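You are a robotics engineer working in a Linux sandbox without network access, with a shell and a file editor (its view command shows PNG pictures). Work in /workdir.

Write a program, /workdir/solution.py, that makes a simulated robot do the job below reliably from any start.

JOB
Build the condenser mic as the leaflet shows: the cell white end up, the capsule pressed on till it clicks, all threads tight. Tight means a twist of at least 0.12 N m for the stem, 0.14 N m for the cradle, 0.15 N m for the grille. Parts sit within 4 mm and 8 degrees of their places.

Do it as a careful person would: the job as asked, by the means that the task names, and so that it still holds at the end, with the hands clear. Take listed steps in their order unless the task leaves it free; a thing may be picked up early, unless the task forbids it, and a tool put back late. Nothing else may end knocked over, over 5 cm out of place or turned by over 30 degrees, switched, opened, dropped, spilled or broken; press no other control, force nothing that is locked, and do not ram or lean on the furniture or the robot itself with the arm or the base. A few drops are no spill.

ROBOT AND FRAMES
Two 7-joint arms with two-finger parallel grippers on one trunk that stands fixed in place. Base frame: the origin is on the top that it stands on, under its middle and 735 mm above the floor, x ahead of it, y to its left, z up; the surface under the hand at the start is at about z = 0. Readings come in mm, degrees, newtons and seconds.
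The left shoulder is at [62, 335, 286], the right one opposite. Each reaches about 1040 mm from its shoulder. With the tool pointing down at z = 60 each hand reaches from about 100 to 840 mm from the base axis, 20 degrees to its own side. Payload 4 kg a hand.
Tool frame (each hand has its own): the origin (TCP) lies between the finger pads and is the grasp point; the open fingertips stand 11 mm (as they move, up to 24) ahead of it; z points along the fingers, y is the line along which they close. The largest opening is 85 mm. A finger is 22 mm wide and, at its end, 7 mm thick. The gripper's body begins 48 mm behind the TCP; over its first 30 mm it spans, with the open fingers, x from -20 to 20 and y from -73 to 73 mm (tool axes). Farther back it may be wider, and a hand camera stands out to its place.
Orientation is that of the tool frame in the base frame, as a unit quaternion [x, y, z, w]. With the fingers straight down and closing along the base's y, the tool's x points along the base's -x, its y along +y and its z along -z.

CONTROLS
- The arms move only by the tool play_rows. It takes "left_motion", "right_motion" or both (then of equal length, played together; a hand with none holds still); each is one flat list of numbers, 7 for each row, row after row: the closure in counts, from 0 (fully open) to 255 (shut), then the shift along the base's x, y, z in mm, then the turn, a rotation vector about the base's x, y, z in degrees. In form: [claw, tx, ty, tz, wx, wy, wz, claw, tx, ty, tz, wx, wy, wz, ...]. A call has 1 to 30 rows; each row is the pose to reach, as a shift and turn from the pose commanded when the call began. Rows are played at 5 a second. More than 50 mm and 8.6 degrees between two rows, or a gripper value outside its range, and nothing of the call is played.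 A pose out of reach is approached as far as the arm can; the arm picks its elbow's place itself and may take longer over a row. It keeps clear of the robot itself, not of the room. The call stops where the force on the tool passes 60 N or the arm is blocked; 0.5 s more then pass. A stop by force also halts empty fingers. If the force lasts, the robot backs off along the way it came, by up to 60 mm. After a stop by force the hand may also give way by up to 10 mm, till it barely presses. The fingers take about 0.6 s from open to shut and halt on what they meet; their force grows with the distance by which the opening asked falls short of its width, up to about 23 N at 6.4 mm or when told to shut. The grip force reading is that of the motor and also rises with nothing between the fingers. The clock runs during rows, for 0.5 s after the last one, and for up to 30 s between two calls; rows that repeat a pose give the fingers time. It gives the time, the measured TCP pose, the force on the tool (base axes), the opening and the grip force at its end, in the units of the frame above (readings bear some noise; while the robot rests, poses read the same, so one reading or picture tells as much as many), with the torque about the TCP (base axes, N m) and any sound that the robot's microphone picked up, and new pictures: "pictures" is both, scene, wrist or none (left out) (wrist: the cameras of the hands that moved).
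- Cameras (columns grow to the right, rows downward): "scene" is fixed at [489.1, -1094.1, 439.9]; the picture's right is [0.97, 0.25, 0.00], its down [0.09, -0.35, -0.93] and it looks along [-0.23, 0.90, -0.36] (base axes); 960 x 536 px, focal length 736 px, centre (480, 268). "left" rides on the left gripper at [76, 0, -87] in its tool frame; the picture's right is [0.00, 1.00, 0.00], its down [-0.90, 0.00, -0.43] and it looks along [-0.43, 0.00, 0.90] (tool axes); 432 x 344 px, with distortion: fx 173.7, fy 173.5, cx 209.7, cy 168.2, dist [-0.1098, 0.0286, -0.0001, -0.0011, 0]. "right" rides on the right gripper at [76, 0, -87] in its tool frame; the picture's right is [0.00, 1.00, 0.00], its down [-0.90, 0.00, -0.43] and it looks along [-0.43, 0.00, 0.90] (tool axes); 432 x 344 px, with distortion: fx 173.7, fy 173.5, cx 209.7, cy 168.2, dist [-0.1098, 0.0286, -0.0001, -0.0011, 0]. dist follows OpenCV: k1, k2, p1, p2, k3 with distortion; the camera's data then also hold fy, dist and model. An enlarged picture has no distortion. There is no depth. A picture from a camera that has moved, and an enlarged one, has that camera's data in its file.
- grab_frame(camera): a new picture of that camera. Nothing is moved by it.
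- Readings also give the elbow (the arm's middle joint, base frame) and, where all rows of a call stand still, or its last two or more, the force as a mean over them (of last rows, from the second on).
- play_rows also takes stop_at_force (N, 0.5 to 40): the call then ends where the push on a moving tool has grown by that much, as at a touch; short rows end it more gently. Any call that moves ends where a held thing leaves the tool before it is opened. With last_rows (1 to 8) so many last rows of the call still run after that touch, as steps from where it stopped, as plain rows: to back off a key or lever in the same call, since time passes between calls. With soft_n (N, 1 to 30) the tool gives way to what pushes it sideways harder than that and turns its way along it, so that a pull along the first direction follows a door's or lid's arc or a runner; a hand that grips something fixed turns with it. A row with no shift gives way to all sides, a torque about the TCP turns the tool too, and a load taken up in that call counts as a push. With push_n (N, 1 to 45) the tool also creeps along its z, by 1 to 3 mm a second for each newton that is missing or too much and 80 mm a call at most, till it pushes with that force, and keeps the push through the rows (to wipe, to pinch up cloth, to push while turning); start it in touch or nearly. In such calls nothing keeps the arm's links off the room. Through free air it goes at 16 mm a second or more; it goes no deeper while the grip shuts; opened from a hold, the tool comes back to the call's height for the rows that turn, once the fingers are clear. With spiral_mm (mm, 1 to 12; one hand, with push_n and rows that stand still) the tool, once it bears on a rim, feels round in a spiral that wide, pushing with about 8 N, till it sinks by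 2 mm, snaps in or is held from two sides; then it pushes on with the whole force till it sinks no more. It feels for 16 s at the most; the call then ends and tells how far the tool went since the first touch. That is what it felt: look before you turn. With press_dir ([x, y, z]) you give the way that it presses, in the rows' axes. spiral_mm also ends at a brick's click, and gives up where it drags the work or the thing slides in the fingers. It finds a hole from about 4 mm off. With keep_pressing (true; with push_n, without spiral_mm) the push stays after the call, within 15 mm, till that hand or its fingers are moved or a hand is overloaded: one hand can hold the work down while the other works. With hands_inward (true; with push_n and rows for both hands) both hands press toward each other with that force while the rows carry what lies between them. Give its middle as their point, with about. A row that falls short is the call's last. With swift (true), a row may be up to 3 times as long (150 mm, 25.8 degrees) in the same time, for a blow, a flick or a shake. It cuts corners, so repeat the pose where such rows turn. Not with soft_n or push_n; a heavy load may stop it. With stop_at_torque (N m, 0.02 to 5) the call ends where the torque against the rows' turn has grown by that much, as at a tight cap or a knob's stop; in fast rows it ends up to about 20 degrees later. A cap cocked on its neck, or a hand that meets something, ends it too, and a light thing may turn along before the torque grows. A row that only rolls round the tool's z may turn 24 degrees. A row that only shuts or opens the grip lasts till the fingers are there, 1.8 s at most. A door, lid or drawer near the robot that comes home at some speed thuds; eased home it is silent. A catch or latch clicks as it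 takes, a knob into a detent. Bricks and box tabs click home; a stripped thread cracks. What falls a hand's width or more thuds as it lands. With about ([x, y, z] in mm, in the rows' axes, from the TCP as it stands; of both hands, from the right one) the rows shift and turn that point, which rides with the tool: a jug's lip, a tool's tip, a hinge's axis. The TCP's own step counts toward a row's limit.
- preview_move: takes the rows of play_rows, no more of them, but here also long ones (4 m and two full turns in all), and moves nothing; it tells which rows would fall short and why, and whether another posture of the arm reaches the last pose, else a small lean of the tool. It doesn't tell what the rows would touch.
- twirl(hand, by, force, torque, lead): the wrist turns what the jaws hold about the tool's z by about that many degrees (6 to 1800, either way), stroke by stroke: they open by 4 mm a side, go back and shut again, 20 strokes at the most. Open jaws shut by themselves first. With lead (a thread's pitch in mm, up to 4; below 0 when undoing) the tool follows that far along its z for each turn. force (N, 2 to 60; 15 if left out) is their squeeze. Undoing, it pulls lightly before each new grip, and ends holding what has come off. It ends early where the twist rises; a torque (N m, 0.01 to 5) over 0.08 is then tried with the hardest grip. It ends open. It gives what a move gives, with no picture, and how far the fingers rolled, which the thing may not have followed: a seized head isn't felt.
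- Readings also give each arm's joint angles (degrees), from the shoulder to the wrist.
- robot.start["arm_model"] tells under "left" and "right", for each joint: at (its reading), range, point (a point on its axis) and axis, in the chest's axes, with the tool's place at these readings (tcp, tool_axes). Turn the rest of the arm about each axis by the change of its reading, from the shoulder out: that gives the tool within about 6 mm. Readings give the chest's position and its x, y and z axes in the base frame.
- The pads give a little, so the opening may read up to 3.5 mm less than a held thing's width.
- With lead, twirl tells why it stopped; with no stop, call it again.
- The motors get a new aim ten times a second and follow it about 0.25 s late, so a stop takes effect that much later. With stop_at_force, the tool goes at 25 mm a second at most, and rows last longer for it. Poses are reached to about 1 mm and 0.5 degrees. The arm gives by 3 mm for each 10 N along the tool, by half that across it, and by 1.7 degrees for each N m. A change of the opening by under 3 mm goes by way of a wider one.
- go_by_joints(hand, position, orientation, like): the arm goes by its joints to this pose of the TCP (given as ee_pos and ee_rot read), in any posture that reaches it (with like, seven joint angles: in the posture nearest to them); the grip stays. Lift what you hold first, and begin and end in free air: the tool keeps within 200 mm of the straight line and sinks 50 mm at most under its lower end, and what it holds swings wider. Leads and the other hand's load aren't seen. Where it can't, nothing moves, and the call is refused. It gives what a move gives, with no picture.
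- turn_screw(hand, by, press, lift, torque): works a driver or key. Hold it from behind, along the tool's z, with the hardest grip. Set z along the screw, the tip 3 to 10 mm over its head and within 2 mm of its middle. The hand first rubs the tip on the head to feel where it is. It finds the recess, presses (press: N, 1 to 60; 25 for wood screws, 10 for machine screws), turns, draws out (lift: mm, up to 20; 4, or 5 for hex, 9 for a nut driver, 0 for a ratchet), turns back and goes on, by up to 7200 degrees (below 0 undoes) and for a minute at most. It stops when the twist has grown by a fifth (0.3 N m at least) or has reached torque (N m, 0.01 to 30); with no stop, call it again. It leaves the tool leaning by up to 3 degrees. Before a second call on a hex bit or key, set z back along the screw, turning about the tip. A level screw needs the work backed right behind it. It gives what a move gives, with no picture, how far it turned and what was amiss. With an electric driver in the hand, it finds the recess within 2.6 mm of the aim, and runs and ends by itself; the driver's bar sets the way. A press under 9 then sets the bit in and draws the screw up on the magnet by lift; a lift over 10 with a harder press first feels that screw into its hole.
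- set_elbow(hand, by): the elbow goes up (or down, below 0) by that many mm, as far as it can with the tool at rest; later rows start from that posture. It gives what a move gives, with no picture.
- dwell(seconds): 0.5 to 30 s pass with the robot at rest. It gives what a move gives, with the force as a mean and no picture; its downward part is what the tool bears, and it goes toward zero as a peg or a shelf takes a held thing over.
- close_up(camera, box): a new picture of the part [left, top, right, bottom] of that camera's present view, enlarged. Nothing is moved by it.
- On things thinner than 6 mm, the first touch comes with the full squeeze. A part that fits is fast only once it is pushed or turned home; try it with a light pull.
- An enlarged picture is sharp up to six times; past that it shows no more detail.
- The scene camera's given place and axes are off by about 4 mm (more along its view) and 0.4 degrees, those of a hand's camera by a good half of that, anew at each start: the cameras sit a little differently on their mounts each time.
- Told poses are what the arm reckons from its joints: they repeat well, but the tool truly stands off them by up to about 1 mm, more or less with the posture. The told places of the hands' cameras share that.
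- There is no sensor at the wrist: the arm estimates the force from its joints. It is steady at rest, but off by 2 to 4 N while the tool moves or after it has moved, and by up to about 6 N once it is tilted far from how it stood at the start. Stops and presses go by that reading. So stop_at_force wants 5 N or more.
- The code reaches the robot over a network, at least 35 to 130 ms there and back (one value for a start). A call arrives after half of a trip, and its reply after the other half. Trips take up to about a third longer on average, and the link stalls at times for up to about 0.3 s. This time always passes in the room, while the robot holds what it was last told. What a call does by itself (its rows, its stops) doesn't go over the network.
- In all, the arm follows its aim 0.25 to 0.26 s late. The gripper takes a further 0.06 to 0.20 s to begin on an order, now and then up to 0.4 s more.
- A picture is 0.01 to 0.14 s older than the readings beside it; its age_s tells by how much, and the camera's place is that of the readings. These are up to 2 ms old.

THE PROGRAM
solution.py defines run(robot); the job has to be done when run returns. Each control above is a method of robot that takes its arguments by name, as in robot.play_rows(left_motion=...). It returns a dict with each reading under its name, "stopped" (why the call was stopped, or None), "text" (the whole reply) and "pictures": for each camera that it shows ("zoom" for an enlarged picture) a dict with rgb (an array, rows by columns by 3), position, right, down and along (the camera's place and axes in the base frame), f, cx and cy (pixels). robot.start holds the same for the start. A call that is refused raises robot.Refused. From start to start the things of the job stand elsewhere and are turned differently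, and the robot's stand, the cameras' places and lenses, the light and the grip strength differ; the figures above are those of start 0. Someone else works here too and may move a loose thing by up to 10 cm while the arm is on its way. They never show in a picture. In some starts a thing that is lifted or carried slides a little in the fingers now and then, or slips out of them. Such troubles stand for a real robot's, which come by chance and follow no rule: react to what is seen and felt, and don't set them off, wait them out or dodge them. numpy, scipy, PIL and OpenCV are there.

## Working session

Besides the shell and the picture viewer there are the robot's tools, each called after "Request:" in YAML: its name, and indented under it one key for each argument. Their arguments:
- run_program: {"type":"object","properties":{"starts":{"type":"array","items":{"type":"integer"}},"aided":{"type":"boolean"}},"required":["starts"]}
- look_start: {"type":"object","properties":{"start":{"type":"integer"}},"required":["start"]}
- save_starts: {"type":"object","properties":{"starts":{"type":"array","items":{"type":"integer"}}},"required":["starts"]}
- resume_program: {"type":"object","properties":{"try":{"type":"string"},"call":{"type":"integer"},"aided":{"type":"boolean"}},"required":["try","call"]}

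Start 0 reads:
time_s: 0.0
left_ee_pos: [459.7, -14.6, 358.6]
left_ee_rot: [0.0, 1.0, -0.001, 0.001]
left_wrist_force: [0.0, 0.0, 0.0]
left_torque: [0.0, 0.0, 0.0]
left_opening: 85.2
left_grasp_force: 0.1
left_joint angles: [21.8, 35.8, -42.5, 54.8, 23.5, 96.5, 124.4]
left_elbow: [288.0, 247.0, 630.0]
right_ee_pos: [367.9, -472.6, 353.1]
right_ee_rot: [0.001, 1.0, 0.0, 0.001]
right_wrist_force: [0.0, 0.0, 0.0]
right_torque: [0.0, 0.0, 0.0]
right_opening: 85.2
right_grasp_force: 0.1
right_joint angles: [-0.5, 3.4, 26.5, 94.8, -1.6, 82.1, -152.9]
right_elbow: [87.9, -335.9, 705.9]
chest position: [0.1, -0.1, 285.6]
chest axes: [[1.0, 0.0, 0.0], [0.0, 1.0, 0.0], [0.0, 0.0, 1.0]]
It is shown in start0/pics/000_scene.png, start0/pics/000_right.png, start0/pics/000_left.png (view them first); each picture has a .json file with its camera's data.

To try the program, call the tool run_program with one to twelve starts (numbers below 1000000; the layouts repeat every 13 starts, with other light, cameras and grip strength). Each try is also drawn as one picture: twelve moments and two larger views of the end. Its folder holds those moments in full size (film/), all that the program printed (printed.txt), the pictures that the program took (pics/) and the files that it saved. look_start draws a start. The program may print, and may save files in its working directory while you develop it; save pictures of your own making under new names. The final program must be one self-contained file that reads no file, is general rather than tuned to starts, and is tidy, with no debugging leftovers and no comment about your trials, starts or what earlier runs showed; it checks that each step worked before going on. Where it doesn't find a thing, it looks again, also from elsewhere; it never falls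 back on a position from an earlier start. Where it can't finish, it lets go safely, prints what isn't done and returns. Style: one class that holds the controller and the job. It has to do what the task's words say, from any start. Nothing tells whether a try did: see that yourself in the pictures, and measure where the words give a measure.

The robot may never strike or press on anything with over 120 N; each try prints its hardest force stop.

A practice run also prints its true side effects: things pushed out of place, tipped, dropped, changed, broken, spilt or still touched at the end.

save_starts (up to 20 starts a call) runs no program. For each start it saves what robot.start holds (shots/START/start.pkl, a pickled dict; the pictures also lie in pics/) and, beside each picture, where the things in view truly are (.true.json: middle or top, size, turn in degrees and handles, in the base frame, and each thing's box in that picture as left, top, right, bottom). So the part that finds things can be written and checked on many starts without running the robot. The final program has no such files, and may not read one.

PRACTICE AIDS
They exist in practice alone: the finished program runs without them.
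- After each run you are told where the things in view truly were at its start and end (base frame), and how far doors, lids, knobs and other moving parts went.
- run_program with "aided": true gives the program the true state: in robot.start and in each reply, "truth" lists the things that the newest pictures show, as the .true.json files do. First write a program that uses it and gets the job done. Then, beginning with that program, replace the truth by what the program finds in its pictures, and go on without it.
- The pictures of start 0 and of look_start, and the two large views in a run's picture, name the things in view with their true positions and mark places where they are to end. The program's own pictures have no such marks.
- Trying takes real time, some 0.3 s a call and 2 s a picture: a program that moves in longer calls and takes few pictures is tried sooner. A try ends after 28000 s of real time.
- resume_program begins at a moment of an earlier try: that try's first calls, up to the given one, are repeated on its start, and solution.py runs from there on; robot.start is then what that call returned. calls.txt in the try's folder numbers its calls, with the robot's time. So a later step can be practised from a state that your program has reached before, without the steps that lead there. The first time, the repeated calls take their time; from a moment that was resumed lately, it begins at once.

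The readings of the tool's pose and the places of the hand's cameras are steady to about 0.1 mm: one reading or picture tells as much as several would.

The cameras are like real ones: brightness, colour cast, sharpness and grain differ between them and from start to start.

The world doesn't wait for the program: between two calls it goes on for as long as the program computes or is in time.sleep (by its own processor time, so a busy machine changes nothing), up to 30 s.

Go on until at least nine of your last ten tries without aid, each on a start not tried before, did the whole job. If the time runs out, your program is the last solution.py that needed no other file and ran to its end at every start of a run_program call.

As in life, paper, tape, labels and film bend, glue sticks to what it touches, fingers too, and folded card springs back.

```bash
cd /workdir; ls -laR . | head -50; nproc; free -g; python3 --version; pip list 2>/dev/null | head -80
```

```text
.:
total 16
drwxr-xr-x  4 agent agent 4096 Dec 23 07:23 .
drwxr-xr-x 22 root  root  4096 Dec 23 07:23 ..
drwxr-xr-x  2 agent agent 4096 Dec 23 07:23 pics
drwxr-xr-x  3 agent agent 4096 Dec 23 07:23 start0

./pics:
total 8
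drwxr-xr-x 2 agent agent 4096 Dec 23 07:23 .
drwxr-xr-x 4 agent agent 4096 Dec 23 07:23 ..

./start0:
total 12
drwxr-xr-x 3 agent agent 4096 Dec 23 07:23 .
drwxr-xr-x 4 agent agent 4096 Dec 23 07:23 ..
drwxr-xr-x 2 agent agent 4096 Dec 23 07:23 pics

./start0/pics:
total 1232
drwxr-xr-x 2 agent agent   4096 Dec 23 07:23 .
drwxr-xr-x 3 agent agent   4096 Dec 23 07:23 ..
-rw-r--r-- 1 agent agent    272 Jan  1  1970 000_left.json
-rw-r--r-- 1 agent agent 207948 Jan  1  1970 000_left.png
-rw-r--r-- 1 agent agent    271 Jan  1  1970 000_right.json
-rw-r--r-- 1 agent agent 231511 Jan  1  1970 000_right.png
-rw-r--r-- 1 agent agent    193 Jan  1  1970 000_scene.json
-rw-r--r-- 1 agent agent 797840 Jan  1  1970 000_scene.png
2
               total        used        free      shared  buff/cache   available
Mem:               3           0           3           0           0           3
Swap:              0           0           0
Python 3.13.15
```

View /workdir/start0/pics/000_scene.png

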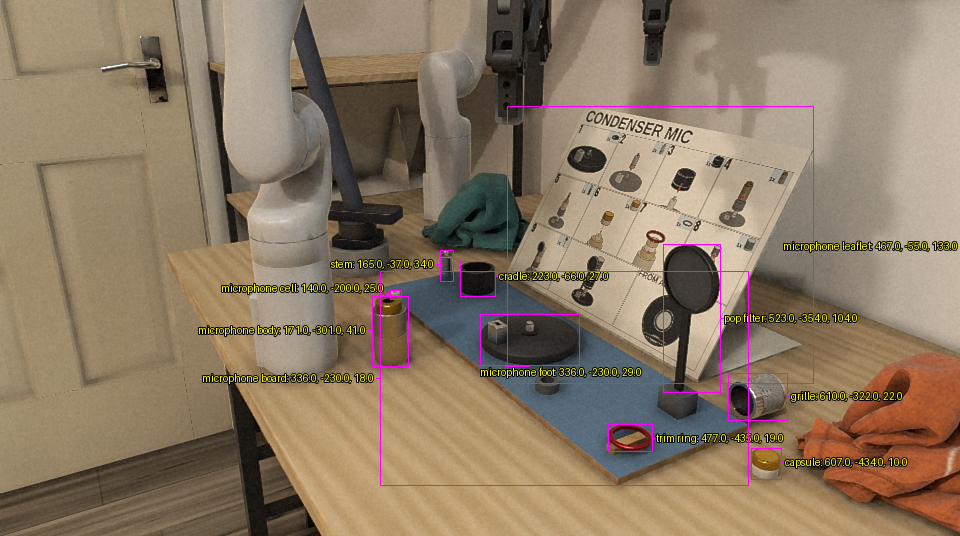

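View /workdir/start0/pics/000_right.png

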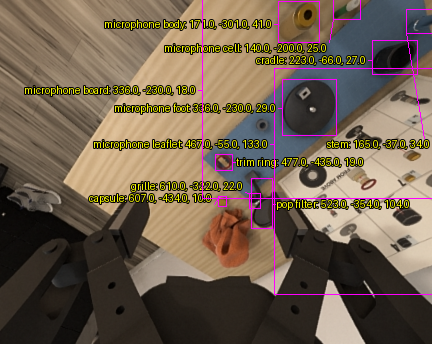

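View /workdir/start0/pics/000_left.png

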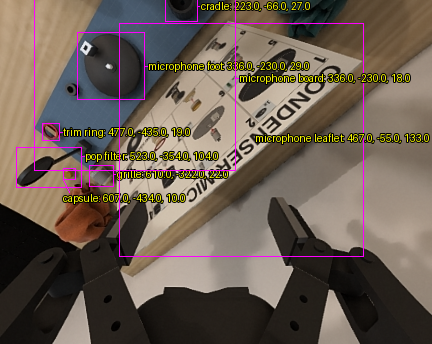

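Request:
save_starts:
  starts: [0,1,2,3,4,5,6,7,8,9,10,11,12]

```text
shots/0: start.pkl, pics/000_scene.true.json, pics/000_right.true.json, pics/000_left.true.json
shots/1: start.pkl, pics/000_scene.true.json, pics/000_right.true.json, pics/000_left.true.json
shots/2: start.pkl, pics/000_scene.true.json, pics/000_right.true.json, pics/000_left.true.json
shots/3: start.pkl, pics/000_scene.true.json, pics/000_right.true.json, pics/000_left.true.json
shots/4: start.pkl, pics/000_scene.true.json, pics/000_right.true.json, pics/000_left.true.json
shots/5: start.pkl, pics/000_scene.true.json, pics/000_right.true.json, pics/000_left.true.json
shots/6: start.pkl, pics/000_scene.true.json, pics/000_right.true.json, pics/000_left.true.json
shots/7: start.pkl, pics/000_scene.true.json, pics/000_right.true.json, pics/000_left.true.json
shots/8: start.pkl, pics/000_scene.true.json, pics/000_right.true.json, pics/000_left.true.json
shots/9: start.pkl, pics/000_scene.true.json, pics/000_right.true.json, pics/000_left.true.json
shots/10: start.pkl, pics/000_scene.true.json, pics/000_right.true.json, pics/000_left.true.json
shots/11: start.pkl, pics/000_scene.true.json, pics/000_right.true.json, pics/000_left.true.json
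shots/12: start.pkl, pics/000_scene.true.json, pics/000_right.true.json, pics/000_left.true.json
```

```bash
cd /workdir; cat start0/pics/*.json; python3 -c "
import numpy, scipy, cv2, PIL; print(numpy.__version__, scipy.__version__, cv2.__version__, PIL.__version__)"; python3 -c "import matplotlib; print(matplotlib.__version__)"; python3 -c "import torch"; python3 -c "import sklearn"; which gcc g++
```

```text
{"position": [384.1, -15.2, 446.1], "right": [0.0004, 1.0, 0.0007], "down": [0.9023, -0.0007, 0.4311], "along": [0.4311, 0.0004, -0.9023], "f": 173.7, "cx": 209.7, "cy": 168.2, "fy": 173.5, "dist": [-0.1098, 0.0286, -0.0001, -0.0011, 0], "model": "radial", "age_s": 0.026}{"position": [291.8, -473.8, 440.4], "right": [0.0021, 1.0, 0.0018], "down": [0.9023, -0.0027, 0.431], "along": [0.431, 0.0007, -0.9023], "f": 173.7, "cx": 209.7, "cy": 168.2, "fy": 173.5, "dist": [-0.1098, 0.0286, -0.0001, -0.0011, 0], "model": "radial", "age_s": 0.038}{"position": [489.1, -1094.1, 439.9], "right": [0.9689, 0.2475, 0.0], "down": [0.0891, -0.3488, -0.933], "along": [-0.2309, 0.9039, -0.36], "f": 736.3, "cx": 480.0, "cy": 268.0, "age_s": 0.033}2.3.5 1.16.1 4.12.0 12.3.0Traceback (most recent call last):
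  File "<string>", line 1, in <module>
    import matplotlib; print(matplotlib.__version__)
    ^^^^^^^^^^^^^^^^^
ModuleNotFoundError: No module named 'matplotlib'
Traceback (most recent call last):
  File "<string>", line 1, in <module>
    import torch
ModuleNotFoundError: No module named 'torch'
Traceback (most recent call last):
  File "<string>", line 1, in <module>
    import sklearn
ModuleNotFoundError: No module named 'sklearn'
which: no gcc in (/usr/local/sbin:/usr/local/bin:/usr/sbin:/usr/bin:/sbin:/bin)
which: no g++ in (/usr/local/sbin:/usr/local/bin:/usr/sbin:/usr/bin:/sbin:/bin)
```

```bash
cd /workdir; ls -R shots/0; cat shots/0/pics/000_scene.true.json; python3 -c "
import pickle
d=pickle.load(open('shots/0/start.pkl','rb'))
for k,v in d.items():
    if k=='pictures':
        for c,p in v.items(): print(c,{a:(b if a!='rgb' else b.shape) for a,b in p.items()})
    else: print(k,v)
"
```

```text
shots/0:
pics
start.pkl

shots/0/pics:
000_left.json
000_left.png
000_left.true.json
000_right.json
000_right.png
000_right.true.json
000_scene.json
000_scene.png
000_scene.true.json
{"time_s": 0.0, "things": [{"name": "microphone body", "centre": [171.0, -301.0, 41.0], "size": [42.0, 42.0, 81.0], "yaw": -145.0, "tilt": 0, "foot_top_z": [0.0, 81.0], "box": [372, 296, 408, 366]}, {"name": "microphone cell", "centre": [140.0, -200.0, 25.0], "size": [14.0, 14.0, 50.0], "yaw": -123.0, "tilt": 0, "foot_top_z": [0.0, 51.0], "box": [390, 290, 401, 299]}, {"name": "trim ring", "centre": [477.0, -435.0, 19.0], "size": [43.0, 43.0, 4.0], "yaw": -135.0, "tilt": 0, "foot_top_z": [17.0, 21.0], "box": [608, 424, 652, 451]}, {"name": "pop filter", "centre": [523.0, -354.0, 104.0], "size": [72.0, 8.0, 190.0], "yaw": -45.0, "tilt": 0, "foot_top_z": [9.0, 199.0], "box": [663, 244,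 720, 392]}, {"name": "stem", "centre": [165.0, -37.0, 34.0], "size": [21.0, 21.0, 49.0], "yaw": 38.0, "tilt": 0, "foot_top_z": [9.0, 58.0], "box": [440, 250, 453, 281]}, {"name": "cradle", "centre": [223.0, -66.0, 27.0], "size": [54.0, 54.0, 36.0], "yaw": -161.0, "tilt": 0, "foot_top_z": [9.0, 45.0], "box": [460, 261, 495, 296]}, {"name": "capsule", "centre": [607.0, -434.0, 10.0], "size": [26.0, 26.0, 19.0], "yaw": 37.0, "tilt": 0, "foot_top_z": [0.0, 19.0], "box": [751, 448, 781, 479]}, {"name": "grille", "centre": [610.0, -322.0, 22.0], "size": [43.0, 43.0, 49.0], "yaw": -50.0, "tilt": 90, "foot_top_z": [-4.0, 47.0], "box": [728, 373, 787, 420]}, {"name": "microphone leaflet", "centre": [467.0, -55.0, 133.0], "size": [420.0, 193.0, 265.0], "yaw": -45.0, "tilt": 0, "foot_top_z": [0.0, 265.0], "box": [507, 106, 813, 383]}, {"name": "microphone foot", "centre": [336.0, -230.0, 29.0], "size": [128.0, 128.0, 39.0], "yaw": -45.0, "tilt": 0, "foot_top_z": [9.0, 48.0], "box": [480, 314, 579, 365]}, {"name": "microphone board", "centre": [336.0, -230.0, 18.0], "size": [560.0, 180.0, 35.0], "yaw": -45.0, "tilt": 0, "foot_top_z": [0.0, 35.0], "box": [380, 271, 748, 485]}]}stopped None
text time_s: 0.0
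left_ee_pos: [459.7, -14.6, 358.6]
left_ee_rot: [0.0, 1.0, -0.001, 0.001]
left_wrist_force: [0.0, 0.0, 0.0]
left_torque: [0.0, 0.0, 0.0]
left_opening: 85.2
left_grasp_force: 0.1
left_joint angles: [21.8, 35.8, -42.5, 54.8, 23.5, 96.5, 124.4]
left_elbow: [288.0, 247.0, 630.0]
right_ee_pos: [367.9, -472.6, 353.1]
right_ee_rot: [0.001, 1.0, 0.0, 0.001]
right_wrist_force: [0.0, 0.0, 0.0]
right_torque: [0.0, 0.0, 0.0]
right_opening: 85.2
right_grasp_force: 0.1
right_joint angles: [-0.5, 3.4, 26.5, 94.8, -1.6, 82.1, -152.9]
right_elbow: [87.9, -335.9, 705.9]
chest position: [0.1, -0.1, 285.6]
chest axes: [[1.0, 0.0, 0.0], [0.0, 1.0, 0.0], [0.0, 0.0, 1.0]]
time_s 0.0
left_ee_pos [459.7, -14.6, 358.6]
left_ee_rot [0.0, 1.0, -0.001, 0.001]
left_wrist_force [0.0, 0.0, 0.0]
left_torque [0.0, 0.0, 0.0]
left_opening 85.2
left_grasp_force 0.1
left_joint angles [21.8, 35.8, -42.5, 54.8, 23.5, 96.5, 124.4]
left_elbow [288.0, 247.0, 630.0]
right_ee_pos [367.9, -472.6, 353.1]
right_ee_rot [0.001, 1.0, 0.0, 0.001]
right_wrist_force [0.0, 0.0, 0.0]
right_torque [0.0, 0.0, 0.0]
right_opening 85.2
right_grasp_force 0.1
right_joint angles [-0.5, 3.4, 26.5, 94.8, -1.6, 82.1, -152.9]
right_elbow [87.9, -335.9, 705.9]
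chest position [0.1, -0.1, 285.6]
chest axes [[1.0, 0.0, 0.0], [0.0, 1.0, 0.0], [0.0, 0.0, 1.0]]
scene {'position': array([  489.1, -1094.1,   439.9]), 'right': array([0.9689, 0.2475, 0.    ]), 'down': array([ 0.0891, -0.3488, -0.933 ]), 'along': array([-0.2309,  0.9039, -0.36  ]), 'f': 736.3, 'cx': 480.0, 'cy': 268.0, 'age_s': 0.033, 'rgb': (536, 960, 3)}
right {'position': array([ 291.8, -473.8,  440.4]), 'right': array([0.0021, 1.    , 0.0018]), 'down': array([ 0.9023, -0.0027,  0.431 ]), 'along': array([ 4.310e-01,  7.000e-04, -9.023e-01]), 'f': 173.7, 'cx': 209.7, 'cy': 168.2, 'fy': 173.5, 'dist': array([-1.098e-01,  2.860e-02, -1.000e-04, -1.100e-03,  0.000e+00]), 'model': 'radial', 'age_s': 0.038, 'rgb': (344, 432, 3)}
left {'position': array([384.1, -15.2, 446.1]), 'right': array([4.e-04, 1.e+00, 7.e-04]), 'down': array([ 9.023e-01, -7.000e-04,  4.311e-01]), 'along': array([ 4.311e-01,  4.000e-04, -9.023e-01]), 'f': 173.7, 'cx': 209.7, 'cy': 168.2, 'fy': 173.5, 'dist': array([-1.098e-01,  2.860e-02, -1.000e-04, -1.100e-03,  0.000e+00]), 'model': 'radial', 'age_s': 0.026, 'rgb': (344, 432, 3)}
arm_model {'left': {'at': [21.76, 35.82, -42.54, 54.8, 23.48, 96.52, 124.42], 'range': [[-175.0, 175.0], [-126.0, 126.0], [-175.0, 175.0], [2.0, 145.0], [-175.0, 175.0], [-117.0, 117.0], [-175.0, 175.0]], 'point': [[60.0, 330.0, -128.3], [62.0, 335.0, 0.0], [178.7, 295.3, 170.6], [288.0, 246.5, 343.7], [400.2, 72.7, 370.2], [459.5, -14.2, 382.4], [459.5, -14.4, 215.0]], 'axis': [[0.0, 0.0, -1.0], [0.3708, 0.9287, 0.0], [0.5435, -0.217, 0.8109], [0.7824, 0.481, -0.3957], [0.5618, -0.8192, 0.115], [0.8247, 0.5656, 0.0002], [0.001, -0.0011, -1.0]], 'slides': [False, False, False, False, False, False, False], 'tcp': [459.7, -14.6, 72.9], 'tool_axes': [[-1.0, -0.0004, -0.001], [-0.0004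, 1.0, -0.0011], [0.001, -0.0011, -1.0]]}, 'right': {'at': [-0.52, 3.38, 26.53, 94.82, -1.56, 82.1, -152.87], 'range': [[-175.0, 175.0], [-126.0, 126.0], [-175.0, 175.0], [2.0, 145.0], [-175.0, 175.0], [-117.0, 117.0], [-175.0, 175.0]], 'point': [[60.0, -330.0, -128.3], [60.0, -335.4, 0.0], [72.3, -341.9, 210.0], [87.6, -336.3, 419.9], [274.1, -425.1, 391.3], [367.5, -472.9, 376.8], [367.8, -472.7, 209.4]], 'axis': [[0.0, 0.0, 1.0], [0.009, 1.0, 0.0], [-0.059, 0.0005, -0.9983], [0.454, 0.8906, -0.0264], [-0.881, 0.4531, 0.1365], [0.4574, 0.8893, 0.0005], [-0.0011, -0.0001, 1.0]], 'slides': [False, False, False, False, False, False, False], 'tcp': [367.9, -472.7, 67.3], 'tool_axes': [[-1.0, 0.0015, -0.0011], [0.0015, 1.0, 0.0001], [0.0011, 0.0001, -1.0]]}}
```

```bash
cd /workdir; python3 -c "
import json
for s in range(13):
    print('start',s)
    T={}
    for c in ['scene','left','right']:
        for t in json.load(open(f'shots/{s}/pics/000_{c}.true.json'))['things']:
            T.setdefault(t['name'],t)
    for n in sorted(T):
        t=T[n]; print('  ',n.ljust(22),t['centre'],t['size'],t['yaw'],t['tilt'],t['foot_top_z'],{k:v for k,v in t.items() if k not in ('name','centre','size','yaw','tilt','foot_top_z','box')})
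"
python3 -c "
import pickle,numpy as np
from PIL import Image
ims=[pickle.load(open(f'shots/{s}/start.pkl','rb'))['pictures']['scene']['rgb'] for s in range(13)]
for k in range(3):
    g=ims[1+4*k:5+4*k]
    Image.fromarray(np.vstack([np.hstack(g[:2]),np.hstack(g[2:])])).save(f'pics/m{k}.png')
for s in range(13):
    d=pickle.load(open(f'shots/{s}/start.pkl','rb'))
    print(s,d['left_ee_pos'],d['right_ee_pos'],d['chest position'],d['pictures']['scene']['position'],d['pictures']['scene']['along'],d['pictures']['scene']['f'],d['pictures']['left']['f'],d['pictures']['left']['cx'],d['pictures']['right']['f'])
"
```

```text
start 0
   capsule                [607.0, -434.0, 10.0] [26.0, 26.0, 19.0] 37.0 0 [0.0, 19.0] {}
   cradle                 [223.0, -66.0, 27.0] [54.0, 54.0, 36.0] -161.0 0 [9.0, 45.0] {}
   grille                 [610.0, -322.0, 22.0] [43.0, 43.0, 49.0] -50.0 90 [-4.0, 47.0] {}
   microphone board       [336.0, -230.0, 18.0] [560.0, 180.0, 35.0] -45.0 0 [0.0, 35.0] {}
   microphone body        [171.0, -301.0, 41.0] [42.0, 42.0, 81.0] -145.0 0 [0.0, 81.0] {}
   microphone cell        [140.0, -200.0, 25.0] [14.0, 14.0, 50.0] -123.0 0 [0.0, 51.0] {}
   microphone foot        [336.0, -230.0, 29.0] [128.0, 128.0, 39.0] -45.0 0 [9.0, 48.0] {}
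   microphone leaflet     [467.0, -55.0, 133.0] [420.0, 193.0, 265.0] -45.0 0 [0.0, 265.0] {}
   pop filter             [523.0, -354.0, 104.0] [72.0, 8.0, 190.0] -45.0 0 [9.0, 199.0] {}
   stem                   [165.0, -37.0, 34.0] [21.0, 21.0, 49.0] 38.0 0 [9.0, 58.0] {}
   trim ring              [477.0, -435.0, 19.0] [43.0, 43.0, 4.0] -135.0 0 [17.0, 21.0] {}
start 1
   capsule                [166.0, -253.0, 10.0] [26.0, 26.0, 19.0] -159.0 0 [0.0, 19.0] {}
   cradle                 [146.0, -56.0, 27.0] [54.0, 54.0, 36.0] -63.0 0 [9.0, 45.0] {}
   grille                 [284.0, -432.0, 25.0] [43.0, 43.0, 49.0] 61.0 0 [0.0, 49.0] {}
   microphone board       [336.0, -230.0, 18.0] [560.0, 180.0, 35.0] -45.0 0 [0.0, 35.0] {}
   microphone body        [242.0, -366.0, 41.0] [42.0, 42.0, 81.0] 107.0 0 [0.0, 81.0] {}
   microphone cell        [407.0, -322.0, 34.0] [14.0, 14.0, 50.0] -31.0 0 [9.0, 60.0] {}
   microphone foot        [336.0, -230.0, 29.0] [128.0, 128.0, 39.0] -45.0 0 [9.0, 48.0] {}
   microphone leaflet     [513.0, -35.0, 133.0] [420.0, 193.0, 265.0] -32.0 0 [0.0, 265.0] {}
0 [459.7, -14.6, 358.6] [367.9, -472.6, 353.1] [0.1, -0.1, 285.6] [  489.1 -1094.1   439.9] [-0.2309  0.9039 -0.36  ] 736.3 173.7 209.7 173.7
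1 [452.9, -79.9, 281.4] [490.9, -533.5, 294.7] [0.2, -0.0, 285.9] [  651.1 -1349.    564.2] [-0.3081  0.8848 -0.3496] 736.3 173.7 209.7 173.7
2 [374.5, -35.5, 270.8] [409.3, -543.9, 320.0] [0.1, -0.2, 285.7] [ 656.2 -928.6  466.6] [-0.4844  0.7667 -0.4212] 679.0 173.7 209.7 173.7
3 [459.6, -21.9, 358.6] [442.7, -572.9, 325.5] [0.0, -0.0, 285.9] [  664.5 -1384.3   454. ] [-0.2755  0.922  -0.272 ] 736.3 173.7 209.7 173.7
4 [543.2, -4.1, 325.6] [398.7, -454.1, 316.0] [0.0, 0.1, 285.8] [  341.6 -1379.1   591.1] [-0.083   0.922  -0.3782] 736.3 173.7 209.7 173.7
5 [372.9, -52.1, 345.5] [482.7, -560.1, 313.8] [0.1, -0.0, 285.7] [  467.2 -1120.4   430. ] [-0.2483  0.9154 -0.3169] 736.3 173.7 209.7 173.7
6 [372.6, -52.6, 256.0] [417.7, -496.7, 358.5] [0.0, 0.0, 285.7] [-415.2  358.7  485.1] [ 0.6691 -0.6488 -0.3625] 736.3 173.7 209.7 173.7
7 [524.9, 343.0, 294.1] [373.9, -32.9, 312.1] [-0.0, 0.1, 285.9] [-119.4 -354.9  897.2] [ 0.3241  0.4721 -0.8198] 521.2 173.7 209.7 173.7
8 [543.4, -16.9, 285.2] [429.0, -457.9, 336.3] [-0.1, -0.1, 285.8] [  354.9 -1083.4   387.5] [-0.1269  0.9508 -0.2826] 736.3 173.7 209.7 173.7
9 [540.7, -55.4, 285.1] [392.1, -481.3, 327.1] [-0.1, -0.0, 285.7] [  485.9 -1034.7   448.5] [-0.1851  0.8791 -0.4392] 693.6 173.7 209.7 173.7
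10 [453.4, -78.0, 358.3] [441.5, -581.7, 304.1] [0.1, 0.1, 285.9] [  737.9 -1328.5   435.5] [-0.3947  0.8832 -0.2533] 736.3 173.7 209.7 173.7
11 [541.5, -45.9, 287.9] [466.9, -482.1, 302.3] [-0.1, -0.2, 285.9] [  434.8 -1375.5   652.2] [-0.1454  0.8928 -0.4263] 736.3 173.7 209.7 173.7
12 [543.1, -13.5, 325.9] [391.2, -490.0, 308.0] [0.1, 0.1, 285.8] [-426.2   45.1  439. ] [ 0.8358 -0.4184 -0.3555] 736.3 173.7 209.7 173.7Traceback (most recent call last):
  File "<string>", line 10, in <module>
    t=T[n]; print('  ',n.ljust(22),t['centre'],t['size'],t['yaw'],t['tilt'],t['foot_top_z'],{k:v for k,v in t.items() if k not in ('name','centre','size','yaw','tilt','foot_top_z','box')})
                                               ~^^^^^^^^
KeyError: 'size'
```

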